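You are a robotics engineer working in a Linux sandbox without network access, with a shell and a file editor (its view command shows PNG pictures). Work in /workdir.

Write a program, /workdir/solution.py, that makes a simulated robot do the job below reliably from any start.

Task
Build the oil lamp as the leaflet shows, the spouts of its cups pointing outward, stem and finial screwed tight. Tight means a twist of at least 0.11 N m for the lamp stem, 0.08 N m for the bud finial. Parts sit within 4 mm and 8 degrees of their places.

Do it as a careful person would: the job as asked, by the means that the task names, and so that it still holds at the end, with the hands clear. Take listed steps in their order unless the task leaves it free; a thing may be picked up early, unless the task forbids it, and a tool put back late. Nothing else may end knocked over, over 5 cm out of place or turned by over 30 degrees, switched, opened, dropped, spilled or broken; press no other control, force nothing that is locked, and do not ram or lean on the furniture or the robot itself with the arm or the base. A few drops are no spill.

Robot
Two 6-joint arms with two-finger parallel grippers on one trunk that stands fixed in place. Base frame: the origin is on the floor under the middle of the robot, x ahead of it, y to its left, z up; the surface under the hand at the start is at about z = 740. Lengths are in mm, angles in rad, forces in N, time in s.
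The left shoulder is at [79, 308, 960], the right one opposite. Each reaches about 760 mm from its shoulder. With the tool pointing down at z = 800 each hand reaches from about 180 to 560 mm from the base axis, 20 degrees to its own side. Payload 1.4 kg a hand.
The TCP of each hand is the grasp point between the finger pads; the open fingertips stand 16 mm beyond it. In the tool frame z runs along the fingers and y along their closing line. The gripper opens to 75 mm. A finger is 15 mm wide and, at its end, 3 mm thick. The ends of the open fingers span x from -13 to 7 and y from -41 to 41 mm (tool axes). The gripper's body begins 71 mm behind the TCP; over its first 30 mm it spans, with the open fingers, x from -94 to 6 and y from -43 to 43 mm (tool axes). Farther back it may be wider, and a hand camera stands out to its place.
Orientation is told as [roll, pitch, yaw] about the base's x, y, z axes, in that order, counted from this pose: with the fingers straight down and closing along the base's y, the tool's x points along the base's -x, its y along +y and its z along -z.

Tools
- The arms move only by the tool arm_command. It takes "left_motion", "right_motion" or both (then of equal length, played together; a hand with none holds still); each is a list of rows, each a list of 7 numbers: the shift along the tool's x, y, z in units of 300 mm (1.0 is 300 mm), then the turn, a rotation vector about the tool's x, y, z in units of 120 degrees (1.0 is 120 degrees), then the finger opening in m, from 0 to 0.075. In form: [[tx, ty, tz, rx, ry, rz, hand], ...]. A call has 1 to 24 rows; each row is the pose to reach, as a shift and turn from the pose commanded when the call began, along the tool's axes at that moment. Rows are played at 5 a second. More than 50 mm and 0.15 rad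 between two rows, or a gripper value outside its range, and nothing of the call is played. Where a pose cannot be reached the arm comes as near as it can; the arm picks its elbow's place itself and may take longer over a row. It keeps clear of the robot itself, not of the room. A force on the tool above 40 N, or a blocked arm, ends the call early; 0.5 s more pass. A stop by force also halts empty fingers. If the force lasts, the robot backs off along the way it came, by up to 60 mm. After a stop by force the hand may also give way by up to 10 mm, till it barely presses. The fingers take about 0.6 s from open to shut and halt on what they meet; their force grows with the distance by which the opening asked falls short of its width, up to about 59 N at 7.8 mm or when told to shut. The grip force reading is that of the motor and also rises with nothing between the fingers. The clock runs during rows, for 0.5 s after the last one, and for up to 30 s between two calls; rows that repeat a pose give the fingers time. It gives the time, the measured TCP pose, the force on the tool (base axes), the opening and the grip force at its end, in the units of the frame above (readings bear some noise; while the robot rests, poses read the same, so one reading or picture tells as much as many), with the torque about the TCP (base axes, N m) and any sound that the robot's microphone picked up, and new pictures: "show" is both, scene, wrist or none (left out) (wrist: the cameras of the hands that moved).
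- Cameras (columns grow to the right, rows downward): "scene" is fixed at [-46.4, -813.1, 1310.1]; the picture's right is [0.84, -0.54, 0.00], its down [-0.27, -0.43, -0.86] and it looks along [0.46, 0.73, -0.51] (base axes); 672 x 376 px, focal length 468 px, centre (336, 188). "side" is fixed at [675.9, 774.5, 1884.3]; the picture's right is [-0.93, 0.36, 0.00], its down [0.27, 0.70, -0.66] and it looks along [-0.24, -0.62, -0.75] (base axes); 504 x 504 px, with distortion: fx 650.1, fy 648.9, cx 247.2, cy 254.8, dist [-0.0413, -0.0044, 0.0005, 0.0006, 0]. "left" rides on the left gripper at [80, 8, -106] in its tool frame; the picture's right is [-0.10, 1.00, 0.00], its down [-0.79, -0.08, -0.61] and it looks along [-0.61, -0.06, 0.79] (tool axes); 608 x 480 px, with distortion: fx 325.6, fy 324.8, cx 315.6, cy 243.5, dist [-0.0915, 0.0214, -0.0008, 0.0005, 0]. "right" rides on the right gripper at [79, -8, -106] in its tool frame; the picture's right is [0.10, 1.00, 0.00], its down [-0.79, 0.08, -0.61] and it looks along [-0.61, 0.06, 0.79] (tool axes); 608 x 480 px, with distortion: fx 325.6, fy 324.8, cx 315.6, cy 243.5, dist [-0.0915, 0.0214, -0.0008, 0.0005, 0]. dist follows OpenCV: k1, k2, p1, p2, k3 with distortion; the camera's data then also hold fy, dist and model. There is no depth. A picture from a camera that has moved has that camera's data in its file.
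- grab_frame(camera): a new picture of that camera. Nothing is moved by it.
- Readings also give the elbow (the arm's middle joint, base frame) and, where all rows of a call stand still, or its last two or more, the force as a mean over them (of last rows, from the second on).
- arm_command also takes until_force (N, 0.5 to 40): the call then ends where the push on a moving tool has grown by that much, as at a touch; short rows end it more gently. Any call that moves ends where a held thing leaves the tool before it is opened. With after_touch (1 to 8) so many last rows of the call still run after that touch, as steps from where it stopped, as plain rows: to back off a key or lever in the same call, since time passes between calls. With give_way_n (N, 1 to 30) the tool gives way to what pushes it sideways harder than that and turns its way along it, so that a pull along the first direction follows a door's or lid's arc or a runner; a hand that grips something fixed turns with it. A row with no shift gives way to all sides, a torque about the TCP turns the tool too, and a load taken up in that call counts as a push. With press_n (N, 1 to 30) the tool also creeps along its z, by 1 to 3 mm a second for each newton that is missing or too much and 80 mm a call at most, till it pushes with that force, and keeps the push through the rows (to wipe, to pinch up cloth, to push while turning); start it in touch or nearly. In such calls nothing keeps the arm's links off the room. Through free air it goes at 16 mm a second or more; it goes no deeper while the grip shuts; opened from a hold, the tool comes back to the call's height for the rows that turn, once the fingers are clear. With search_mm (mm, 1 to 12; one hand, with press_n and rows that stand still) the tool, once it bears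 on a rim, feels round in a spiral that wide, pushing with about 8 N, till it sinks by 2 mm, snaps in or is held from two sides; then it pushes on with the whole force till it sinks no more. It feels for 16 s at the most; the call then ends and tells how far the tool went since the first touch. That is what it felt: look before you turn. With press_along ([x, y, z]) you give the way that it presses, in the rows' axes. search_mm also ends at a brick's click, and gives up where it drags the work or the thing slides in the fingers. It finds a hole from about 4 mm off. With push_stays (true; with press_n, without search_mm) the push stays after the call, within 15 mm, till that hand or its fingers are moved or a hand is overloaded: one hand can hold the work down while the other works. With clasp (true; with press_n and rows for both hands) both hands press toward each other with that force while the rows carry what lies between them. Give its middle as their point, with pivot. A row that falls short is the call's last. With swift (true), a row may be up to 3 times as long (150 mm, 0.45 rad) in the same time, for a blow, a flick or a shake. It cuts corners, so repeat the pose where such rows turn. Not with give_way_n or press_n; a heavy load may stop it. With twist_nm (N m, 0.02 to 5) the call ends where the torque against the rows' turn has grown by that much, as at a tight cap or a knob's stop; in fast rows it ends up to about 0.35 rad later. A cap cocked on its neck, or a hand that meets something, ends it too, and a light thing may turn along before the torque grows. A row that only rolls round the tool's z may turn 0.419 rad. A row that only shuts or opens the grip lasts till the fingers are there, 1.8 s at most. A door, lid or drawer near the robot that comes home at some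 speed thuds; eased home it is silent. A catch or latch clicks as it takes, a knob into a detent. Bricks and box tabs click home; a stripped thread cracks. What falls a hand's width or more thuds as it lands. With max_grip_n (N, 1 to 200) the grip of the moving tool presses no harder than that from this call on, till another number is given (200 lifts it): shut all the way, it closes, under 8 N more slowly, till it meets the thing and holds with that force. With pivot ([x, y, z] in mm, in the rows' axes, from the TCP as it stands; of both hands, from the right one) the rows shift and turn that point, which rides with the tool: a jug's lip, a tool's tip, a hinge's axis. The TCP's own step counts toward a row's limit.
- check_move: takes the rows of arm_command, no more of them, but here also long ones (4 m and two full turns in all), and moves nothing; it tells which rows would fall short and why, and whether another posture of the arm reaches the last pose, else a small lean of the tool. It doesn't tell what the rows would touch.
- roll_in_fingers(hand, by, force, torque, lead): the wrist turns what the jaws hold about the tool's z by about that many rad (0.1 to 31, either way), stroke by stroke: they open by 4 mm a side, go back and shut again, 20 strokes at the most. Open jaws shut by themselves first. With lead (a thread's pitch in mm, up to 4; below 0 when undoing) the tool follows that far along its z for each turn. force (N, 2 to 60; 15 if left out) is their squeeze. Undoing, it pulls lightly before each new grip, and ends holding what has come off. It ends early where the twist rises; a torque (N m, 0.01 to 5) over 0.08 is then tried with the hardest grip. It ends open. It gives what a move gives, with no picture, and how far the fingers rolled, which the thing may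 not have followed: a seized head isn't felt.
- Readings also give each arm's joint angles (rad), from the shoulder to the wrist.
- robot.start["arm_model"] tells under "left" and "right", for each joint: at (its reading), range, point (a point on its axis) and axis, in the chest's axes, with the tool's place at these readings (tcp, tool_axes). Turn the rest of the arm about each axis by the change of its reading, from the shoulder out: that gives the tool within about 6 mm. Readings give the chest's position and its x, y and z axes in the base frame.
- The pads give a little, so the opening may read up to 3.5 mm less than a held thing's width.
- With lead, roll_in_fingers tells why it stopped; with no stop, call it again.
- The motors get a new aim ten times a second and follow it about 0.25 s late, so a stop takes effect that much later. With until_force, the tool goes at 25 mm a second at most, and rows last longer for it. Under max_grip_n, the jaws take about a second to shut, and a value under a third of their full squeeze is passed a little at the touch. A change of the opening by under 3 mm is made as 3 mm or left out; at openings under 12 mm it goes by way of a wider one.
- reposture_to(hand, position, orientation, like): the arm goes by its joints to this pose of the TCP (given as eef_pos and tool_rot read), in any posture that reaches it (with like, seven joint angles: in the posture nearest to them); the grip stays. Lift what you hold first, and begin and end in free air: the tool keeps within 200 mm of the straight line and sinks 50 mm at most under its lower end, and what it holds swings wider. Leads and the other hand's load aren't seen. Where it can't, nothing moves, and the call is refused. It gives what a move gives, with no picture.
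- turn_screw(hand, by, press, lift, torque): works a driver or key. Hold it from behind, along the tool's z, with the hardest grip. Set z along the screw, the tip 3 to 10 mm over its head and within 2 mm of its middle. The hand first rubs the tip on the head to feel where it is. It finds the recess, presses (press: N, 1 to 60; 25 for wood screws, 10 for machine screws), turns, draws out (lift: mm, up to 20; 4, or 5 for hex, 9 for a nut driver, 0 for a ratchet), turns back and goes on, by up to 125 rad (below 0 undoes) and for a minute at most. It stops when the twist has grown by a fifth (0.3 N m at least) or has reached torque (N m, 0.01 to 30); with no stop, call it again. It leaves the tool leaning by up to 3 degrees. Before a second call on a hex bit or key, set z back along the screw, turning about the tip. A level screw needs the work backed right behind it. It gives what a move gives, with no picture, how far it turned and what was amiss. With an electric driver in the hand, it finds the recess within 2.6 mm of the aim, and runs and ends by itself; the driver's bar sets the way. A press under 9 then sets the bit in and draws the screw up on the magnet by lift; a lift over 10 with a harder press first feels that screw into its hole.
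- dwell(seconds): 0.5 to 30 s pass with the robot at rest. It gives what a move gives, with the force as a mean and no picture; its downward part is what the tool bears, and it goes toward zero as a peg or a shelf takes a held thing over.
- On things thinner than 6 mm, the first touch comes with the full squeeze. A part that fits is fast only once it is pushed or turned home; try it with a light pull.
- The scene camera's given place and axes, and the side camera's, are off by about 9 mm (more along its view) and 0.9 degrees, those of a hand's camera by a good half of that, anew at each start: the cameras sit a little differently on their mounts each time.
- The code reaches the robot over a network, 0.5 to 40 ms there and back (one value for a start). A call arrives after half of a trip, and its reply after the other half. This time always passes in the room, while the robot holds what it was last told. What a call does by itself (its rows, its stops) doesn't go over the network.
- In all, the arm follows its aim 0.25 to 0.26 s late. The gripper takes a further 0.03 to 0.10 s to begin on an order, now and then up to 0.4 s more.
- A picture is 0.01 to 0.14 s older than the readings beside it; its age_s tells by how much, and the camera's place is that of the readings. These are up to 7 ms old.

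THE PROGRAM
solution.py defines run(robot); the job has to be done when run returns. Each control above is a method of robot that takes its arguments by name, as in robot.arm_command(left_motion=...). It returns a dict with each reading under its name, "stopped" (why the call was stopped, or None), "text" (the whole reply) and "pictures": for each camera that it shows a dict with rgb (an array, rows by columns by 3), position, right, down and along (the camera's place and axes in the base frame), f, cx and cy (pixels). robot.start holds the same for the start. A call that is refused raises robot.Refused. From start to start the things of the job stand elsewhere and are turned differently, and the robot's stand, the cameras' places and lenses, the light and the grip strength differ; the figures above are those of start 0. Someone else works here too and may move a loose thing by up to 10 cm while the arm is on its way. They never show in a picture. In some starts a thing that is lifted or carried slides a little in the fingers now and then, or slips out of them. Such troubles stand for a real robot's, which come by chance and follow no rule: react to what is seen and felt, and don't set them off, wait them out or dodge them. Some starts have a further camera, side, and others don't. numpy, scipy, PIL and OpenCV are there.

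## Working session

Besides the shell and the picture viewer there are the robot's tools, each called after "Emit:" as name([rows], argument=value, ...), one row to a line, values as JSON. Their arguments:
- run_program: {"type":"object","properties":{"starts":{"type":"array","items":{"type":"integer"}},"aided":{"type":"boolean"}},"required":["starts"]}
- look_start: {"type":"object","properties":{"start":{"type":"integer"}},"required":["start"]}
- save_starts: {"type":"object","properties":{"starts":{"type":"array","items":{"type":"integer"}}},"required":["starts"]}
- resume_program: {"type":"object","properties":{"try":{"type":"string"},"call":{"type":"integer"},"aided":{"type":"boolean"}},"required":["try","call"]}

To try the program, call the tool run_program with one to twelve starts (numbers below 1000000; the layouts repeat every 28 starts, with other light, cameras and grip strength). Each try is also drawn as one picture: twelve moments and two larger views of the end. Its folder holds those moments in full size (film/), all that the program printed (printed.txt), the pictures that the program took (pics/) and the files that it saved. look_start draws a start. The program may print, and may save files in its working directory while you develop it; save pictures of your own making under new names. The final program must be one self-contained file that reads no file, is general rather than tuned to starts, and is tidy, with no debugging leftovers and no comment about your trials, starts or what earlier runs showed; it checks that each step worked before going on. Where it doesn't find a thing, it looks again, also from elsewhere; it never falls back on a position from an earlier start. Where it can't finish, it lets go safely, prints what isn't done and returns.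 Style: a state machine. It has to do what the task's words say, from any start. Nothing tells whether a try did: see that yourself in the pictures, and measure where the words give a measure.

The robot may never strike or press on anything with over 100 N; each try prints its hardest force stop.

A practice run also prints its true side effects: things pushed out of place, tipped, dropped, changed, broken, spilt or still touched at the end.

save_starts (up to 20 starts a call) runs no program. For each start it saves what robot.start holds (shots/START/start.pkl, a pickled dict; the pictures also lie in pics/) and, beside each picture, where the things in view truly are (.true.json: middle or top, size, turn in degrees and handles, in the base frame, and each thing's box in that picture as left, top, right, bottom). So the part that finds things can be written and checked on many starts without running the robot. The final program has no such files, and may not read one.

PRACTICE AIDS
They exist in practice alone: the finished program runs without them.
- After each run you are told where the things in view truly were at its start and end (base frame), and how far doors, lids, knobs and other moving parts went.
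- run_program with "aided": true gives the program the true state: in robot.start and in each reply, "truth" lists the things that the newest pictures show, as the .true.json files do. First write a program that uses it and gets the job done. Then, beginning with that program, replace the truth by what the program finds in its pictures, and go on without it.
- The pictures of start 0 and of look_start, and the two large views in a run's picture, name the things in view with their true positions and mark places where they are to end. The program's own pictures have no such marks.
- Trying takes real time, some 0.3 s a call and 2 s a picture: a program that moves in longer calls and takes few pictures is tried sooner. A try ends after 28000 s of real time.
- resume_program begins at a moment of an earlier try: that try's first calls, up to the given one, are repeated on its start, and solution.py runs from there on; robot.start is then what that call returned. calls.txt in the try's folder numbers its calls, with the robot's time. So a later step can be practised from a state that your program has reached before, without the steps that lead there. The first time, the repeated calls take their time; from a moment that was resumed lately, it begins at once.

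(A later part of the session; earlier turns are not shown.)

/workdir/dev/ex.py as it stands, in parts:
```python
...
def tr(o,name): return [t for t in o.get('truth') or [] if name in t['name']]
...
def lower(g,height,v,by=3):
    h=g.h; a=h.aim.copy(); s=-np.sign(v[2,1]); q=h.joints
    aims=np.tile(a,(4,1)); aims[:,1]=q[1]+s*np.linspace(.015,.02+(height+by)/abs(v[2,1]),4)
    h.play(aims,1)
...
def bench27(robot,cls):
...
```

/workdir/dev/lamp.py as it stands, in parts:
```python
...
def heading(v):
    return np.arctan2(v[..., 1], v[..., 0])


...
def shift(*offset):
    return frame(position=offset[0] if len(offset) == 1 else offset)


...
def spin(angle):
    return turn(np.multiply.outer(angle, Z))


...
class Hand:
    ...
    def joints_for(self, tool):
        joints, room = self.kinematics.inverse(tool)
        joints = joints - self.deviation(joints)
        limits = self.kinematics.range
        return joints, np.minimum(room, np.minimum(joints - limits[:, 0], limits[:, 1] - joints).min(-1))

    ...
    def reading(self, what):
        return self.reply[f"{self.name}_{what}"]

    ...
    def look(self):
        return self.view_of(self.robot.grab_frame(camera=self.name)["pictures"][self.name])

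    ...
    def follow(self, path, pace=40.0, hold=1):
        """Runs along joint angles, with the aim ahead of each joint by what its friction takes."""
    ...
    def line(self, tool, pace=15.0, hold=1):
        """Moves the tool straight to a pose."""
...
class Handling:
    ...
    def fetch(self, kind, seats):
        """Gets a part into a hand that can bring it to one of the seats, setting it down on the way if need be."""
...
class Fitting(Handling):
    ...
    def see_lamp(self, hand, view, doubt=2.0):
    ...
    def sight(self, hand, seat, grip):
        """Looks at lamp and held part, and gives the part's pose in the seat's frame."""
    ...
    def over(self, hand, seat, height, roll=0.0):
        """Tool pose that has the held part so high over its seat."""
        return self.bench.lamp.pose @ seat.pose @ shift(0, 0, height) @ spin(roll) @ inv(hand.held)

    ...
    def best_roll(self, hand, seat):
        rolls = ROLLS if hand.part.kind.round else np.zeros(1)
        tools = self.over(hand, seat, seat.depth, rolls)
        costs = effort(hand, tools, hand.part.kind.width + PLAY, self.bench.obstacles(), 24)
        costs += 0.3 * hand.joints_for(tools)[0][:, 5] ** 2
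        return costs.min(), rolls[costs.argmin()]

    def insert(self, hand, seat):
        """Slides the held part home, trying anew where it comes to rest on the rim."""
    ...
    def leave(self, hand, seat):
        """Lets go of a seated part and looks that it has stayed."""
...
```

```bash
cd /workdir; grep -v "refind\|held#" runs/027_start27/out.txt | cut -c1-700; tail -12 runs/027_start27/calls.txt
```

```text
0s fetch collar [234. 287. 757.] left [0, 8] True 0.15 0.15
1s at grasp [ 3.75 -4.65 -1.18][ 0.84 0.97 -0.32] [-0.1, 0.5, 8.0]
1s grip 23.00
1s sight#4 0.61 0.60 [ 0.32 0.23 31.84][ 0.17 -0.06 15.09] [-0.7, -0.5, -1.2]
1s   miss [ 0.67 -1.34] 0.00 5.29
1s sight#5 0.61 0.61 [ 1.48 -1.33 31.48][-0.14 -0.28 15.07] [-0.1, 0.5, -0.6]
1s   miss [-0.59  0.41] 0.00 5.23
1s sight#6 0.59 0.58 [ 1.49 -1.36 31.33][-0.16 -0.29 15.15] [0.1, -1.1, 0.7]
1s   miss [-0.62  0.5 ] 0.00 5.09
1s sight#7 0.60 0.59 [ 0.94 -0.88 31.35][-0.09 -0.11 15.04] [-0.2, 0.0, -1.0]
1s   miss [0.18 0.17] 0.00 4.65
1s sight#8 0.56 0.56 [ 0.8 -0.59 -2.62][ 0.23 -0.1 15.13] [2.9, -2.7, 6.2]
2s left#9 0.51 0.51 [ 0.24 0.33 -0.49][0.37 0.38 0.06]
2s fetch stem [232.    42.   760.46] left [12, 12] False 4.57 0.57
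2s at grasp [1.72 0.03 2.19][-0.03 0.12 0.41] [-0.3, -0.3, 2.4]
2s grip 22.20
3s set down stem left [280.86 132.82 762.58] 92.70 2.07 2.00 58
3s down [1.44 3.79 3. ][ 0.02 -0.37 1.01] [-1.3, -1.0, 9.0]
4s fetch stem [277.35 180.95 760.13] left [8, 12] False 2.13 0.13
4s at grasp [ 1.56 -4.97 -0.63][ 0.82 -0.13 -1.41] [-0.2, 4.9, 9.3]
4s grip 22.20
5s set down stem left [280.86 177.77 749.  ] 0.00 0.01 0.00 58
5s down [2.43 0.25 0.98][-0.31 -1.72 0.07] [-1.2, 1.3, 5.1]
5s fetch stem [281.01 178.48 796.27] left [0, 10] True 0.00 0.00
6s at grasp [ 0.34 -2.39 2.32][ 0.28 -0.04 -0.05] [-0.4, 0.3, 1.4]
6s grip 22.20
6s sight#24 0.56 0.47 [-1.86 1.78 12.58][ 0.91 -0.2 90.16] [0.8, 0.5, -1.8]
6s   miss [ 2.43 -2.06] 0.00 2.11
6s sight#25 0.57 0.48 [-0.36 0.6 11.98][ 0.38 -0.2 90.32] [2.1, -0.3, -0.8]
6s   miss [ 0.91 -0.94] 0.00 1.74
6s sight#26 0.57 0.48 [ 0.75 -0.28 11.82][-0.03 -0.09 90.2 ] [-2.3, 1.0, -2.1]
6s   miss [-0.01  0.24] 0.00 1.86
6s sight#27 0.55 0.45 [-0.83 0.45 5.68][ 1.13 0.26 90.28] [-1.0, 0.8, -0.9]
   TRUE [([375.0, 50.0, 903.0], -83.0, 1), ([375.0, 50.0, 805.0], -90.0, 0)] [-0.04, 0.0, -0.04] {}
6s sight#28 0.55 0.48 [0.2 0.66 2.9 ][ 0.52 -0.45 90.11] [4.5, -3.0, 4.4]
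   TRUE [([375.0, 50.0, 901.0], -83.0, 0), ([375.0, 50.0, 805.0], -90.0, 0)] [0.42, 0.54, 0.05] {}
6s sight#29 0.64 0.49 [0.48 0.08 3.28][-0.  -0.34 60.06] [-2.4, 2.7, 0.6]
   TRUE [([375.0, 50.0, 900.0], -112.0, 0), ([375.0, 50.0, 805.0], -90.0, 0)] [0.26, 0.18, 0.1] {}
6s sight#30 0.63 0.54 [0.32 0.12 3.29][ 0.19 -0.08 31.05] [-2.7, 3.2, 1.2]
   TRUE [([375.0, 50.0, 900.0], -142.0, 0), ([375.0, 50.0, 805.0], -90.0, 0)] [0.23, 0.14, 0.1] {}
6s sight#31 0.58 0.50 [ 0.18 -0.05 3.31][ 0.14 -0.06 0.63] [-3.2, 1.8, 1.4]
   TRUE [([375.0, 50.0, 900.0], -173.0, 0), ([375.0, 50.0, 805.0], -90.0, 0)] [0.17, 0.13, 0.02] {}
7s sight#32 0.59 0.46 [ 0.06 -0.45 2.55][ -0.1  0.4 -29.91] [2.4, -1.9, 3.8]
   TRUE [([375.0, 50.0, 900.0], 157.0, 0), ([375.0, 50.0, 805.0], -90.0, 0)] [-0.17, -0.08, 0.03] {}
7s sight#33 0.61 0.51 [ 0.34 -0.52 2.22][ 0.23 -0.34 -59.81] [4.4, -2.1, 4.4]
   TRUE [([375.0, 50.0, 900.0], 127.0, 0), ([375.0, 50.0, 805.0], -90.0, 0)] [-0.2, 0.24, 0.07] {}
7s sight#34 0.58 0.52 [-0.3 -0.23 2. ][ -0.09  0.61 -89.43] [2.5, -2.1, 2.7]
   TRUE [([375.0, 50.0, 900.0], 97.0, 0), ([375.0, 50.0, 805.0], -90.0, 0)] [-0.17, 0.06, 0.04] {}
   TRUE [([375.0, 50.0, 900.0], 97.0, 0), ([375.0, 50.0, 805.0], -90.0, 0)] [-0.03, 0.07, 0.01] {}
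   TRUE [([375.0, 50.0, 900.0], 97.0, 0), ([375.0, 50.0, 805.0], -90.0, 0)] [-0.03, 0.07, 0.01] {}
time: 281.5
left_eef_pos: [378.0, 36.6, 876.2]
left_tool_rot: [-0.084, 0.017, -2.752]
left_contact_force: [2.9, -2.7, 2.8]
left_mean force: [3.66, -3.45, 2.52]
left_moment: [-0.01, 0.07, 0.02]
left_opening: 74.9
left_gripper_force: 0.0
left_joint angles: [0.81, 0.592, 0.0, 1.477, 1.145, 1.616, -1.939]
left_elbow: [175.1, 179.0, 1178.9]
right_eef_pos: [199.4, -480.5, 1000.6]
right_tool_rot: [-0.005, 0.014, -0.716]
right_contact_force: [-0.2, 0.7, -0.3]
right_mean force: [-0.09, 0.04, -0.24]
right_moment: [0.02, -0.06, 0.01]
right_opening: 74.9
right_gripper_force: 0.0
right_joint angles: [-0.87
   TRUE [([374.0, 49.0, 900.0], 39.0, 0), ([374.0, 49.0, 805.0], -91.0, 0)] [-0.01, 0.07, 0.02] {}
7s roll#35
time: 331.2
left_eef_pos: [371.9, 39.1, 865.5]
left_tool_rot: [-0.075, 0.065, -1.953]
left_contact_force: [0.0, -0.5, 0.6]
left_mean force: [0.3, -0.5, 1.02]
left_moment: [-0.01, -0.08, 0.01]
left_opening: 25.4
left_gripper_force: 16.3
left_joint angles: [0.806, 0.742, 0.0, 1.279, 1.215, 1.599, -1.143]
left_elbow: [197.1, 156.8, 1155.0]
right_eef_pos: [199.2, -480.5, 1000.5]
right_tool_rot: [-0.005, 0.016, -0.717]
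right_contact_force: [-0.3, -0.3, -0.5]
right_mean force: [-0.16, 0.19, -0.07]
right_moment: [0.0, -0.04, 0.04]
right_opening: 74.9
right_gripper_force: 0.1
right_joint angles: [-0.8
   TRUE [([374.0, 49.0, 900.0], 37.0, 0), ([374.0, 49.0, 805.0], -91.0, 0)] [-0.01, -0.08, 0.01] {}
7s roll#36
time: 348.6
left_eef_pos: [354.3, 42.5, 861.1]
left_tool_rot: [-0.138, -0.051, -2.659]
left_contact_force: [0.0, -1.0, 0.5]
left_mean force: [0.32, -0.95, 1.01]
left_moment: [0.02, -0.04, 0.04]
left_opening: 0.0
left_gripper_force: 43.9
left_joint angles: [0.822, 0.611, 0.0, 1.501, 1.175, 1.559, -1.843]
left_elbow: [177.0, 173.9, 1175.9]
right_eef_pos: [199.3, -480.5, 1000.5]
right_tool_rot: [-0.005, 0.014, -0.717]
right_contact_force: [-0.1, 0.0, -0.3]
right_mean force: [0.15, -0.05, -0.04]
right_moment: [0.0, 0.01, 0.02]
right_opening: 74.9
right_gripper_force: 0.1
right_joint angles: [-0.87
   TRUE [([375.0, 50.0, 900.0], 38.0, 0), ([375.0, 50.0, 805.0], -92.0, 0)] [0.02, -0.04, 0.04] {}
7s roll#37
187 217.5 s grab_frame
188 220.0 s dwell
189 220.0 s grab_frame
190 281.5 s roll_in_fingers
191 281.5 s grab_frame
192 281.5 s grab_frame
193 331.2 s roll_in_fingers
194 331.2 s grab_frame
195 331.2 s grab_frame
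196 348.6 s roll_in_fingers
197 348.6 s grab_frame
198 348.6 s grab_frame
```

```bash
cd /workdir
cat > solution.py <<'EOF'
import sys; sys.path.insert(0,'/workdir/dev')
from ex import *
def screw(w,h,seat,name,n):
    b=w.bench; roll0=w.best_roll(h,seat)[1]; roll=roll0+90*DEG
    def T(): o=h.robot.grab_frame(camera='left'); print('   TRUE',[(t['centre'],t['yaw'],t['tilt']) for t in tr(o,name)+tr(o,'base')],h.reading('moment'),h.reading('contact_force'),{k:v for k,v in h.reply.items() if not k.startswith(('left','right','chest','text','truth','pict','time','stopped'))})
    grip=w.lower(h,seat,roll); l=w.sight(h,seat,grip); T()
    h.line(w.over(h,seat,-3,roll),3); l=w.sight(h,seat,grip); T()
    A=b.lamp.pose@seat.pose; y0=heading(A[:3,0]); z=-2
    for s in range(n):
        for k in range(1,5):
            a=np.linspace(k-1,k,7)[1:]*45*DEG
            h.follow(h.joints_for(A@shift(0,0,z)@spin(roll-a)@inv(grip))[0],hold=0); T()
        h.grip(48); o=h.robot.grab_frame(camera='left'); yaw=tr(o,'base')[0]['yaw']
        if s==0: yaw0=yaw
        h.follow(h.joints_for(A@shift(0,0,1)@spin(roll-np.linspace(180,0,13)*DEG)@inv(grip))[0]); T()
        if abs(yaw-yaw0)>20: break
        print('grip',h.grip(0))
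    b.lamp.pose=b.lamp.pose@spin((yaw-yaw0)*DEG)
    h.part.pose=seat.pose; b.fitted.append(h.part); h.part=None; h.line(shift(0,0,40)@h.tool); w.see_lamp(h,h.look(),6)
def run(robot):
    sys.stdout=open('out.txt','w',buffering=1)
    w=bench27(robot,Fitting); b=w.bench
    seat=Seat(shift(0,0,86.8),np.zeros(3),26.2)
    h=w.fetch(COLLARS,(b.lamp.pose@seat.pose)[None]); w.insert(h,seat); w.leave(h,seat)
    seat=Seat(shift(0,0,102.8),np.zeros(3),10.2)
    h=w.fetch(STEMS,(b.lamp.pose@seat.pose@shift(0,0,10))[None])
    screw(w,h,seat,'stem',14)
    pickle.dump((b.lamp.pose,[(p.kind.name,p.pose) for p in b.fitted]),open('/workdir/tmp/st.pkl','wb'))
EOF
```

```text
(no output)
```

Emit:
resume_program(try="021_start27", call=86, aided=true)

```text
start 27: the program ran to its end; ended at 355 s after 231 calls; force stops 0; side effects: none; picture: runs/028_start27/film.png
truly, at the start (base frame, mm): lamp arm middle [404.0, 384.0, 780.0], turned 0.0 degrees; oil cup middle [328.0, -64.0, 762.0], turned 114.0 degrees; lamp arm middle [404.0, 342.0, 780.0], turned 0.0 degrees; oil cup middle [386.0, -342.0, 753.0], turned 20.0 degrees; lamp arm middle [404.0, 300.0, 780.0], turned 0.0 degrees; oil cup middle [240.0, -226.0, 762.0], turned -63.0 degrees; lamp arm middle [404.0, 258.0, 780.0], turned 0.0 degrees; oil cup middle [501.0, 88.0, 762.0], turned 64.0 degrees; lamp arm middle [404.0, 216.0, 780.0], turned 0.0 degrees; oil cup middle [246.0, -39.0, 762.0], turned -84.0 degrees; locking collar middle [239.0, 289.0, 757.0], turned 126.0 degrees; top dish middle [434.0, -201.0, 761.0], turned -169.0 degrees; lamp stem middle [236.0, 43.0, 761.0], turned 129.0 degrees; bud finial middle [416.0, -38.0, 760.0], turned -150.0 degrees; oil lamp base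 middle [375.0, 50.0, 805.0], turned -90.0 degrees; red felt board middle [365.0, 50.0, 762.0], turned -90.0 degrees
truly, at the end (base frame, mm): lamp arm middle [404.0, 384.0, 780.0], turned 0.0 degrees; oil cup middle [328.0, -64.0, 762.0], turned 114.0 degrees; lamp arm middle [404.0, 342.0, 780.0], turned 0.0 degrees; oil cup middle [386.0, -342.0, 753.0], turned 20.0 degrees; lamp arm middle [404.0, 300.0, 780.0], turned 0.0 degrees; oil cup middle [240.0, -226.0, 762.0], turned -63.0 degrees; lamp arm middle [404.0, 258.0, 780.0], turned 0.0 degrees; oil cup middle [501.0, 88.0, 762.0], turned 64.0 degrees; lamp arm middle [382.0, -4.0, 821.0], turned -84.0 degrees; oil cup middle [246.0, -39.0, 762.0], turned -84.0 degrees; locking collar middle [376.0, 55.0, 844.0], turned 56.0 degrees; top dish middle [434.0, -201.0, 761.0], turned -169.0 degrees; lamp stem middle [375.0, 55.0, 897.0], turned 122.0 degrees; bud finial middle [418.0, -39.0, 760.0], turned -63.0 degrees; oil lamp base middle [375.0, 55.0, 805.0], turned -174.0 degrees; red felt board middle [365.0, 50.0, 762.0], turned -90.0 degrees
```

```bash
cd /workdir && wc -l src/* dev/*.py tools/* && grep -v "refind\|held#" runs/028_start27/out.txt | tail -60
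```

```text
    99 src/10_geometry.py
    14 src/15_dev.py
   106 src/20_mesh.py
    58 src/25_parts.py
    75 src/27_kinds.py
   163 src/30_vision.py
   250 src/40_hand.py
   120 src/50_bench.py
   211 src/60_handling.py
   119 src/70_fitting.py
    63 dev/dv.py
   120 dev/ex.py
    51 dev/kin.py
  1215 dev/lamp.py
    58 dev/probe.py
    41 dev/shapefit.py
     8 dev/shapes.py
   161 dev/vis.py
     6 tools/build.py
    10 tools/logm.py
    15 tools/mont.py
    11 tools/nv.py
    10 tools/summ.py
    14 tools/truth.py
     9 tools/vw.py
  3007 total
8s   miss [ 0.34 -1.13] 0.00 0.92
8s sight#43 0.56 0.48 [ 0.04 1.29 10.36][ 0.39 -0.38 89.7 ] [0.4, 0.0, -1.0]
8s   miss [ 0.26 -1.12] 0.00 0.25
8s sight#44 0.55 0.48 [ 0.94 -0.46 10.55][-0.24 0.22 89.64] [0.7, -0.5, -0.3]
8s   miss [-0.79  0.37] 0.00 0.41
8s sight#45 0.54 0.48 [-0.49 1.36 10.38][ 0.5 -0.34 89.7 ] [-2.1, 0.9, -2.6]
8s   miss [ 0.59 -1.41] 0.00 0.42
8s sight#46 0.55 0.48 [ 0.61 0.15 10.47][ 0.03 -0.15 89.63] [0.2, -0.7, -1.2]
8s   miss [-0.49  0.1 ] 0.00 0.03
8s sight#47 0.55 0.47 [ 0.25 -0.24 10.51][-0.02 0.32 89.64] [-0.5, 0.5, -1.1]
8s   miss [-0.29  0.6 ] 0.00 0.08
8s sight#48 0.55 0.47 [0.86 3.02 9.88][ 0.54 -0.93 89.66] [0.7, 0.5, -2.0]
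8s   miss [-0.42 -3.01] 0.00 -0.34
8s sight#49 0.55 0.48 [ 0.68 0.57 10.3 ][ 0.1 -0.18 89.63] [1.1, 0.2, -0.9]
8s   miss [-0.79 -0.46] 0.00 0.02
9s sight#50 0.53 0.46 [-0.48 1.52 8. ][ 0.69 -0.38 89.62] [-0.5, 0.3, -0.4]
   TRUE [([374.0, 51.0, 906.0], -70.0, 0), ([375.0, 50.0, 805.0], -90.0, 0)] [0.01, 0.04, 0.01] [-0.5, 0.3, -0.4] {}
9s sight#51 0.54 0.45 [0.18 0.5 2.8 ][ 0.55 -0.33 90.05] [3.0, -1.0, 9.3]
   TRUE [([375.0, 50.0, 901.0], -70.0, 0), ([375.0, 50.0, 805.0], -90.0, 0)] [0.37, 0.17, -0.05] [3.0, -1.0, 9.3] {}
   TRUE [([375.0, 50.0, 900.0], -113.0, 0), ([375.0, 50.0, 805.0], -90.0, 0)] [0.5, 0.3, 0.07] [-2.5, 1.5, 0.3] {}
   TRUE [([375.0, 50.0, 900.0], -158.0, 0), ([375.0, 50.0, 805.0], -90.0, 0)] [0.03, 0.15, 0.03] [-4.1, 2.6, -0.3] {}
   TRUE [([375.0, 50.0, 900.0], 157.0, 0), ([375.0, 50.0, 805.0], -90.0, 0)] [-0.03, 0.35, 0.08] [4.4, -2.9, 4.7] {}
   TRUE [([375.0, 50.0, 900.0], 112.0, 0), ([375.0, 50.0, 805.0], -90.0, 0)] [-0.25, 0.03, 0.08] [2.4, -1.8, 3.9] {}
   TRUE [([375.0, 50.0, 900.0], 112.0, 0), ([375.0, 50.0, 805.0], -90.0, 0)] [0.02, 0.07, -0.05] [3.4, -3.6, 0.4] {}
grip 25.0
   TRUE [([375.0, 50.0, 900.0], 69.0, 0), ([375.0, 50.0, 805.0], -90.0, 0)] [0.34, 0.18, 0.07] [-2.7, 1.2, 0.0] {}
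   TRUE [([375.0, 50.0, 900.0], 24.0, 0), ([375.0, 50.0, 805.0], -90.0, 0)] [0.1, -0.05, 0.04] [-4.4, 2.8, -0.5] {}
   TRUE [([375.0, 50.0, 899.0], -21.0, 0), ([375.0, 50.0, 805.0], -90.0, 0)] [-0.06, -0.03, 0.05] [4.8, -2.4, 1.8] {}
   TRUE [([375.0, 50.0, 899.0], -66.0, 0), ([375.0, 50.0, 805.0], -90.0, 0)] [-0.2, -0.37, 0.06] [1.2, -2.7, 1.5] {}
   TRUE [([375.0, 50.0, 899.0], -66.0, 0), ([375.0, 50.0, 805.0], -90.0, 0)] [-0.01, 0.05, -0.02] [4.1, -3.1, 1.0] {}
grip 25.0
   TRUE [([375.0, 50.0, 899.0], -109.0, 0), ([375.0, 50.0, 805.0], -90.0, 0)] [0.35, 0.2, 0.06] [-2.9, 1.5, 0.6] {}
   TRUE [([375.0, 50.0, 899.0], -155.0, 0), ([375.0, 50.0, 805.0], -90.0, 0)] [0.14, 0.04, 0.06] [-2.0, 1.2, 1.8] {}
   TRUE [([375.0, 50.0, 899.0], 160.0, 0), ([375.0, 50.0, 805.0], -90.0, 0)] [0.03, 0.02, 0.03] [3.2, -4.5, 1.7] {}
   TRUE [([375.0, 50.0, 899.0], 116.0, 0), ([375.0, 50.0, 805.0], -90.0, 0)] [-0.23, -0.29, 0.02] [2.1, -2.1, 0.0] {}
   TRUE [([375.0, 50.0, 899.0], 115.0, 0), ([375.0, 50.0, 805.0], -90.0, 0)] [-0.03, 0.05, -0.04] [3.0, -2.1, -0.2] {}
grip 22.2
   TRUE [([375.0, 51.0, 899.0], 73.0, 0), ([375.0, 51.0, 805.0], -90.0, 0)] [0.62, 0.14, 0.06] [-2.6, 0.6, 0.3] {}
   TRUE [([375.0, 51.0, 898.0], 27.0, 0), ([375.0, 51.0, 805.0], -90.0, 0)] [0.18, -0.29, 0.09] [-3.8, 2.1, 0.2] {}
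   TRUE [([375.0, 51.0, 898.0], -18.0, 0), ([375.0, 51.0, 805.0], -90.0, 0)] [-0.08, -0.51, 0.07] [2.7, -3.2, 2.1] {}
   TRUE [([375.0, 51.0, 898.0], -62.0, 0), ([375.0, 51.0, 805.0], -90.0, 0)] [-0.23, -0.47, 0.04] [0.8, -1.5, 1.9] {}
   TRUE [([375.0, 51.0, 898.0], -63.0, 0), ([375.0, 51.0, 805.0], -90.0, 0)] [-0.03, 0.05, -0.05] [4.4, -3.2, 0.4] {}
grip 22.2
   TRUE [([375.0, 51.0, 898.0], -106.0, 0), ([375.0, 51.0, 805.0], -90.0, 0)] [0.52, 0.33, 0.05] [-3.4, 1.5, -0.2] {}
   TRUE [([375.0, 51.0, 898.0], -152.0, 0), ([375.0, 51.0, 805.0], -90.0, 0)] [0.39, -0.15, 0.05] [-5.6, 2.0, -0.4] {}
   TRUE [([375.0, 51.0, 898.0], 162.0, 0), ([375.0, 51.0, 805.0], -90.0, 0)] [-0.02, -0.5, 0.06] [2.6, -2.7, 2.0] {}
   TRUE [([375.0, 51.0, 898.0], 119.0, 0), ([375.0, 51.0, 805.0], -90.0, 0)] [-0.26, -0.55, -0.01] [1.7, -2.4, 0.8] {}
   TRUE [([375.0, 51.0, 897.0], 118.0, 0), ([375.0, 51.0, 805.0], -90.0, 0)] [-0.02, 0.08, -0.03] [4.1, -1.8, 0.2] {}
grip 22.6
   TRUE [([375.0, 51.0, 897.0], 75.0, 0), ([375.0, 51.0, 805.0], -90.0, 0)] [0.52, 0.29, 0.05] [-3.3, 1.0, 0.6] {}
   TRUE [([375.0, 51.0, 897.0], 29.0, 0), ([375.0, 51.0, 805.0], -90.0, 0)] [0.34, -0.06, 0.04] [-3.7, 3.4, -0.2] {}
   TRUE [([375.0, 51.0, 897.0], -16.0, 0), ([375.0, 51.0, 805.0], -90.0, 0)] [-0.01, -0.58, 0.05] [1.6, -4.3, 1.9] {}
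   TRUE [([375.0, 51.0, 897.0], -60.0, 0), ([375.0, 51.0, 805.0], -90.0, 0)] [-0.25, -0.54, 0.05] [-0.6, -2.9, 0.6] {}
   TRUE [([375.0, 51.0, 897.0], -61.0, 0), ([375.0, 51.0, 805.0], -90.0, 0)] [-0.02, 0.06, -0.01] [4.0, -2.6, -0.4] {}
grip 22.2
   TRUE [([375.0, 51.0, 897.0], -105.0, 0), ([375.0, 51.0, 805.0], -90.0, 0)] [0.58, 0.27, 0.07] [-3.2, 1.9, -0.2] {}
   TRUE [([375.0, 51.0, 897.0], -148.0, 0), ([375.0, 51.0, 805.0], -90.0, 0)] [0.08, -0.11, 0.28] [-5.0, 3.7, 1.5] {}
   TRUE [([375.0, 52.0, 897.0], 167.0, 0), ([375.0, 52.0, 805.0], -131.0, 0)] [0.07, -0.07, 0.49] [3.3, -3.7, 1.3] {}
   TRUE [([375.0, 55.0, 897.0], 123.0, 0), ([375.0, 55.0, 805.0], -174.0, 0)] [-0.09, -0.02, 0.46] [2.5, -2.1, 1.8] {}
   TRUE [([375.0, 55.0, 897.0], 122.0, 0), ([375.0, 55.0, 805.0], -174.0, 0)] [0.0, 0.07, -0.02] [3.2, -2.6, 0.6] {}
```

```bash
cd /workdir && cat solution.py && cat src/10_geometry.py src/15_dev.py src/20_mesh.py src/25_parts.py
```

```text
import sys; sys.path.insert(0,'/workdir/dev')
from ex import *
def screw(w,h,seat,name,n):
    b=w.bench; roll0=w.best_roll(h,seat)[1]; roll=roll0+90*DEG
    def T(): o=h.robot.grab_frame(camera='left'); print('   TRUE',[(t['centre'],t['yaw'],t['tilt']) for t in tr(o,name)+tr(o,'base')],h.reading('moment'),h.reading('contact_force'),{k:v for k,v in h.reply.items() if not k.startswith(('left','right','chest','text','truth','pict','time','stopped'))})
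    grip=w.lower(h,seat,roll); l=w.sight(h,seat,grip); T()
    h.line(w.over(h,seat,-3,roll),3); l=w.sight(h,seat,grip); T()
    A=b.lamp.pose@seat.pose; y0=heading(A[:3,0]); z=-2
    for s in range(n):
        for k in range(1,5):
            a=np.linspace(k-1,k,7)[1:]*45*DEG
            h.follow(h.joints_for(A@shift(0,0,z)@spin(roll-a)@inv(grip))[0],hold=0); T()
        h.grip(48); o=h.robot.grab_frame(camera='left'); yaw=tr(o,'base')[0]['yaw']
        if s==0: yaw0=yaw
        h.follow(h.joints_for(A@shift(0,0,1)@spin(roll-np.linspace(180,0,13)*DEG)@inv(grip))[0]); T()
        if abs(yaw-yaw0)>20: break
        print('grip',h.grip(0))
    b.lamp.pose=b.lamp.pose@spin((yaw-yaw0)*DEG)
    h.part.pose=seat.pose; b.fitted.append(h.part); h.part=None; h.line(shift(0,0,40)@h.tool); w.see_lamp(h,h.look(),6)
def run(robot):
    sys.stdout=open('out.txt','w',buffering=1)
    w=bench27(robot,Fitting); b=w.bench
    seat=Seat(shift(0,0,86.8),np.zeros(3),26.2)
    h=w.fetch(COLLARS,(b.lamp.pose@seat.pose)[None]); w.insert(h,seat); w.leave(h,seat)
    seat=Seat(shift(0,0,102.8),np.zeros(3),10.2)
    h=w.fetch(STEMS,(b.lamp.pose@seat.pose@shift(0,0,10))[None])
    screw(w,h,seat,'stem',14)
    pickle.dump((b.lamp.pose,[(p.kind.name,p.pose) for p in b.fitted]),open('/workdir/tmp/st.pkl','wb'))
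"""Builds the five-armed brass oil lamp.

The hand cameras find the parts by matching meshes to the edges in their pictures. The same
matching calibrates both arms, and lines a held part up with its place. Lengths are in mm,
angles in rad; poses are 4x4 matrices in the robot's base frame unless they are named otherwise.
"""
import functools
import itertools
from collections import namedtuple

import cv2
import numpy as np
from scipy.optimize import least_squares
from scipy.spatial import cKDTree
from scipy.spatial.transform import Rotation

RNG = np.random.default_rng(1)
X, Y, Z = np.eye(3)
DEG = np.pi / 180


# ---------------------------------------------------------------------------------------------
# Geometry
# ---------------------------------------------------------------------------------------------

def norm(v):
    return np.linalg.norm(v, axis=-1)


def unit(v):
    return v / (norm(v)[..., None] + 1e-12)


def wrap(angle, period=2 * np.pi):
    return (angle + period / 2) % period - period / 2


def heading(v):
    return np.arctan2(v[..., 1], v[..., 0])


def toward(angle):
    return np.stack([np.cos(angle), np.sin(angle), np.zeros_like(angle)], -1)


def frame(rotation=np.eye(3), position=(0, 0, 0)):
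    rotation, position = np.asarray(rotation), np.asarray(position)
    pose = np.zeros(np.broadcast_shapes(rotation.shape[:-2], position.shape[:-1]) + (4, 4))
    pose[..., :3, :3], pose[..., :3, 3], pose[..., 3, 3] = rotation, position, 1
    return pose


def shift(*offset):
    return frame(position=offset[0] if len(offset) == 1 else offset)


def turn(vector, about=(0, 0, 0)):
    """Rotation by a rotation vector round a point."""
    rotation = Rotation.from_rotvec(vector).as_matrix()
    return frame(rotation, about - rotation @ np.asarray(about, float))


def spin(angle):
    return turn(np.multiply.outer(angle, Z))


def inv(pose):
    back = np.swapaxes(pose[..., :3, :3], -1, -2)
    return frame(back, -(back @ pose[..., :3, 3:])[..., 0])


def apply(pose, points):
    return np.asarray(points) @ np.swapaxes(pose[..., :3, :3], -1, -2) + (
        pose[..., None, :3, 3] if pose.ndim > 2 and np.ndim(points) > 1 else pose[..., :3, 3])


def nudge(step):
    """Pose of a small step: a shift and a rotation vector."""
    step = np.asarray(step, float)
    return frame(Rotation.from_rotvec(step[..., 3:]).as_matrix(), step[..., :3])


def step_of(pose):
    return np.concatenate([pose[..., :3, 3], Rotation.from_matrix(pose[..., :3, :3]).as_rotvec()], -1)


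def lean_of(pose):
    """Angle between a pose's z axis and the vertical."""
    return np.arccos(np.clip(pose[..., 2, 2], -1, 1))


def freedom(shifts, turns, axes=np.eye(4)):
    """Likely small steps of a body (6 x n): along and round the given axes, in the body's frame."""
    rotation, origin = axes[:3, :3], axes[:3, 3]
    basis = np.block([[rotation, np.cross(origin, rotation.T).T], [np.zeros((3, 3)), rotation]])
    size = np.r_[np.broadcast_to(shifts, 3), np.broadcast_to(turns, 3)]
    return (basis * size)[:, size > 0]


NOTES = []  #DEV
def note(tag, view, items, *values):  #DEV
    import pickle, time  #DEV
    np.set_printoptions(precision=2, suppress=True, linewidth=200)  #DEV
    def text(v):  #DEV
        if isinstance(v, np.ndarray) and v.shape == (6,): return f"{v[:3]}{v[3:] / DEG}".replace("  ", " ")  #DEV
        return f"{v:.2f}" if isinstance(v, (float, np.floating)) else str([int(x) for x in v]) if isinstance(v, list) and v and isinstance(v[0], np.integer) else str(v)  #DEV
    mark = ""  #DEV
    if view is not None:  #DEV
        mark = f"#{len(NOTES)}"; NOTES.append(0)  #DEV
        names = {id(v): k for k, v in globals().items() if isinstance(v, Shape)}  #DEV
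        pic = dict(jpg=cv2.imencode(".jpg", view.rgb, [cv2.IMWRITE_JPEG_QUALITY, 97, cv2.IMWRITE_JPEG_SAMPLING_FACTOR, cv2.IMWRITE_JPEG_SAMPLING_FACTOR_444])[1], f=view.focal[0], fy=view.focal[1], cx=view.middle[0] + .5, cy=view.middle[1] + .5, dist=view.dist, right=view.given[:3, 0], down=view.given[:3, 1], along=view.given[:3, 2], position=view.given[:3, 3])  #DEV
        with open("notes.pkl", "ab") as f: pickle.dump(dict(tag=tag, pic=pic, pose=view.pose, tool=view.tool, joints=view.joints, opening=view.opening, items=[(names.get(id(s)), M) for s, M in items]), f)  #DEV
    print(f"{time.process_time():.0f}s {tag}{mark}", *map(text, values))  #DEV
# ---------------------------------------------------------------------------------------------
# Meshes
# ---------------------------------------------------------------------------------------------

def loft(rings, cap=False):
    """Skin over rings of points that run counter-clockwise as seen from the last ring."""
    rings = np.asarray(rings, float)
    count, size = rings.shape[:2]
    i, j = np.mgrid[:count - 1, :size]
    a, b = i * size + j, i * size + (j + 1) % size
    faces = [np.stack(corners, -1).reshape(-1, 3) for corners in ((a, b, b + size), (a, b + size, a + size))]
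    if cap:
        k = np.arange(1, size - 1)
        faces += [np.c_[0 * k, k + 1, k], np.c_[0 * k, k, k + 1] + (count - 1) * size]
    return rings.reshape(-1, 3), np.concatenate(faces)


def lathe(profile, sides=32, at=(0, 0, 0)):
    """Turned body from a profile of (radius, height)."""
    around = toward(np.arange(sides) * 2 * np.pi / sides)
    return loft([max(r, 0.01) * around + z * Z + at for r, z in profile])


def rectangle(x0, x1, half_width, z):
    return np.array([[x0, -half_width, z], [x1, -half_width, z], [x1, half_width, z], [x0, half_width, z]])


def block(x0, x1, half_width, z0, z1):
    return loft([rectangle(x0, x1, half_width, z0), rectangle(x0, x1, half_width, z1)], cap=True)


def ribbon(path, thickness, width):
    """Bar of rectangular section along a path in the xz plane."""
    path = np.insert(np.asarray(path, float), 1, 0, axis=1)
    across = np.cross(unit(np.gradient(path, axis=0)), Y) * np.reshape(thickness, (-1, 1)) / 2
    side = Y * width / 2
    return loft(np.stack([path - across - side, path - across + side,
                          path + across + side, path + across - side], 1), cap=True)


def thinned(points, spacing):
    return points[np.unique(np.round(points / spacing), axis=0, return_index=True)[1]]


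class Shape:
    """Triangle mesh that tells which of its edges show from a viewpoint."""

    def __init__(self, meshes, lines=(), crease=55, brass=True):
        starts = np.cumsum([0] + [len(points) for points, _ in meshes])
        self.points = np.concatenate([points for points, _ in meshes])
        self.faces = np.concatenate([faces + start for (_, faces), start in zip(meshes, starts)])
        self.lines = np.array(lines, float).reshape(-1, 2, 3)
        self.brass = brass
        self.centre = (self.points.min(0) + self.points.max(0)) / 2
        self.radius = norm(self.points - self.centre).max()
        corners = self.points[self.faces]
        self.normals = unit(np.cross(corners[:, 1] - corners[:, 0], corners[:, 2] - corners[:, 0]))
        self.levels = (self.normals * corners[:, 0]).sum(1)
        edges = np.sort(np.stack([self.faces, np.roll(self.faces, -1, 1)], -1).reshape(-1, 2), 1)
        order = np.lexsort(edges.T)
        shared = np.flatnonzero((np.diff(edges[order], axis=0) == 0).all(1))
        sides = np.c_[order[shared], order[shared + 1]] // 3
        bend = np.prod(self.normals[sides], axis=1).sum(1)
        bent = bend < 0.9999
        self.edges, self.sides = edges[order[shared[bent]]], sides[bent]
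        self.sharp = bend[bent] < np.cos(crease * DEG)

    def skin(self):
        """Points about 4 mm apart all over the surface."""
        corners = self.points[self.faces]
        area = norm(np.cross(corners[:, 1] - corners[:, 0], corners[:, 2] - corners[:, 0]))
        faces = RNG.choice(len(area), int(area.sum() / 4), p=area / area.sum())
        points = np.r_[self.points, (RNG.dirichlet([1, 1, 1], len(faces))[..., None] * corners[faces]).sum(1)]
        return thinned(points, 4)

    def outline(self, eye, spacing):
        """Points on silhouettes and creases, the edges' directions, and silhouettes' outward normals."""
        a, b = (self.normals @ eye > self.levels)[self.sides].T
        shown = np.flatnonzero((a != b) | (a & self.sharp))
        ends = np.concatenate([self.points[self.edges[shown]], self.lines])
        outward = np.concatenate([self.normals[self.sides[shown]].sum(1) * (a != b)[shown, None],
                                  np.zeros((len(self.lines), 3))])
        along, ray = ends[:, 1] - ends[:, 0], ends.mean(1) - eye
        size = norm(np.cross(along, ray)) / (ray * ray).sum(1) / spacing
        total = np.cumsum(size)
        marks = np.arange(0.5, total[-1])
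        i = np.searchsorted(total, marks)
        part = 1 - (total[i] - marks) / size[i]
        self.src = (np.r_[shown, -1 - np.arange(len(self.lines))][i], part)  #DEV
        return ends[i, 0] + along[i] * part[:, None], unit(along[i]), outward[i]

    def hides(self, eye, points, depth=0.35):
        """Which of the points lie behind the mesh."""
        hidden = norm(np.cross(unit(points - eye), self.centre - eye)) < self.radius
        if hidden.any():
            facing = self.normals @ eye > self.levels
            corners = (self.points[self.faces[facing]] - eye).astype(np.float32)
            rays = (points[hidden] - eye).astype(np.float32)
            hit = rays @ self.normals[facing].T.astype(np.float32) < (
                self.levels[facing] - self.normals[facing] @ eye - depth).astype(np.float32)
            for i in range(3):
                hit &= rays @ np.cross(corners[:, i], corners[:, (i + 1) % 3]).T <= 0
            hidden[hidden] = hit.any(1)
        return hidden

# ---------------------------------------------------------------------------------------------
# The lamp's parts and the gripper
# ---------------------------------------------------------------------------------------------

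TABLE, BOARD = 740.0, 749.0
HUB_TOP, SLOT_RADIUS, STUD_TOP = 78.2, 19.5, 113.0
PEG_AT, PAN_TOP, PEG_TOP = 72.3, 5.6, 14.2
SLOTS = np.arange(5) * 72 * DEG

# Sections of a finger: z, front x, back x, thickness, and how far it stands back from the pad.
FINGER = np.array([(-61.85, 6.04, -90, 21.7, 4.2), (-47.1, 6.67, -61.1, 19.4, 2.95), (-10.7, 6.11, -29.75, 6.65, 1.05),
                   (2.77, 6.48, -16.46, 4.95, 0), (16, 6.24, -4.38, 2.77, 0)])


def base_shape():
    body = lathe([(0, 0), (62, 0), (62, 8.9), (21, 26), (12.5, 40), (12.5, 42), (15.8, 45), (15.8, 48), (12, 52),
                  (12, 61.2), (30, 61.2), (30, HUB_TOP), (11, HUB_TOP), (11, 86.8), (3.1, 86.8),
                  (3.1, STUD_TOP), (0, STUD_TOP)], 48)
    mouths = [apply(spin(angle), rectangle(14.85, 25.05, 4.12, HUB_TOP + 0.01)) for angle in SLOTS]
    return Shape([body], [(mouth[i - 1], mouth[i]) for mouth in mouths for i in range(4)], crease=60)


def arm_shape():
    """The origin is where the tenon meets the shoulder, and x runs out to the peg."""
    bar = ribbon([(-4.7, 4.1), (7.5, 4.1), (10.5, 4.1), (13.6, 3.9), (16.7, 2.9), (19.4, 1), (21.3, -1.3), (23, -4),
                  (24.8, -7), (27.3, -10.7), (30.4, -14.2), (34.2, -17.2), (38.5, -19.1), (43, -20), (47.8, -20.2),
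                  (52.5, -19.6), (57, -18.2), (61.2, -16.2), (64.9, -13.3), (68.2, -9.7), (70.6, -5.9),
                  (71.6, -2.5), (71.6, 3.6)], 8.15, 8.15)
    scroll = lathe([(4.2, -4.1), (7.6, -4.1), (7.6, 4.1), (4.2, 4.1), (4.2, -4.1)], 20)
    return Shape([bar, (apply(shift(47.3, 0, -10) @ turn(X * np.pi / 2), scroll[0]), scroll[1]),
                  lathe([(0, 1.6), (5, 1.6), (11, 3.6), (11, PAN_TOP), (0, PAN_TOP)], 24, (PEG_AT, 0, 0)),
                  block(PEG_AT - 3.25, PEG_AT + 3.25, 3.25, PAN_TOP, PEG_TOP), block(-4.7, 4.9, 3.9, -15.5, 0.5)])


def cup_shape():
    """The spout points along x."""
    angles = np.r_[np.arange(-40, 40, 5), np.arange(40, 320, 10)] * DEG
    spout = 7.5 * np.exp(-(wrap(angles) / (17.6 * DEG)) ** 2)
    profile = [(0.01, 0, 0), (10.75, 0, 0), (10.75, 8.2, 0), (20.25, 18.1, 0.36), (21, 27, 1), (19.3, 27, 1),
               (18.55, 19.1, 0.36), (14, 15, 0), (0.01, 15, 0)]
    return Shape([loft([(r + part * spout)[:, None] * toward(angles) + z * Z for r, z, part in profile])])


def finger_shape(opening):
    points, faces = loft([np.array([[back, 0, z], [front, 0, z], [front, thick, z], [back, min(thick, 6), z]])
                          + Y * (opening / 2 + relief) for z, front, back, thick, relief in FINGER], cap=True)
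    return Shape([(points, faces), (points * [1, -1, 1], faces[:, ::-1])], crease=60, brass=False)


BASE, ARM, CUP = base_shape(), arm_shape(), cup_shape()
COLLAR = Shape([lathe([(4.3, 0), (26.5, 0), (26.5, 2.7), (13, 5.4), (12.3, 16), (4.3, 16), (4.3, 0)])])
DISH = Shape([lathe([(3.25, 0), (24, 0), (42, 10.7), (42, 12.6), (25, 2.9), (9.4, 2.9), (9, 24), (3.25, 24),
                     (3.25, 0)], 48)])
STEM = Shape([lathe([(0, 0), (12.9, 0), (12.9, 14.1), (8, 17.7), (11.8, 28), (11.8, 30.3), (6.9, 46.1), (6.8, 51.1),
                     (10.9, 54), (10.9, 57.2), (2.6, 57.2), (2.6, 89.5), (0, 90)], 24)])
FINIAL = Shape([lathe([(0, 0), (11, 0), (11, 10.9), (6.4, 13.2), (6.4, 14.6), (10.8, 22.3), (10.8, 25.2), (0.3, 43),
                       (0, 43)], 24)])
```

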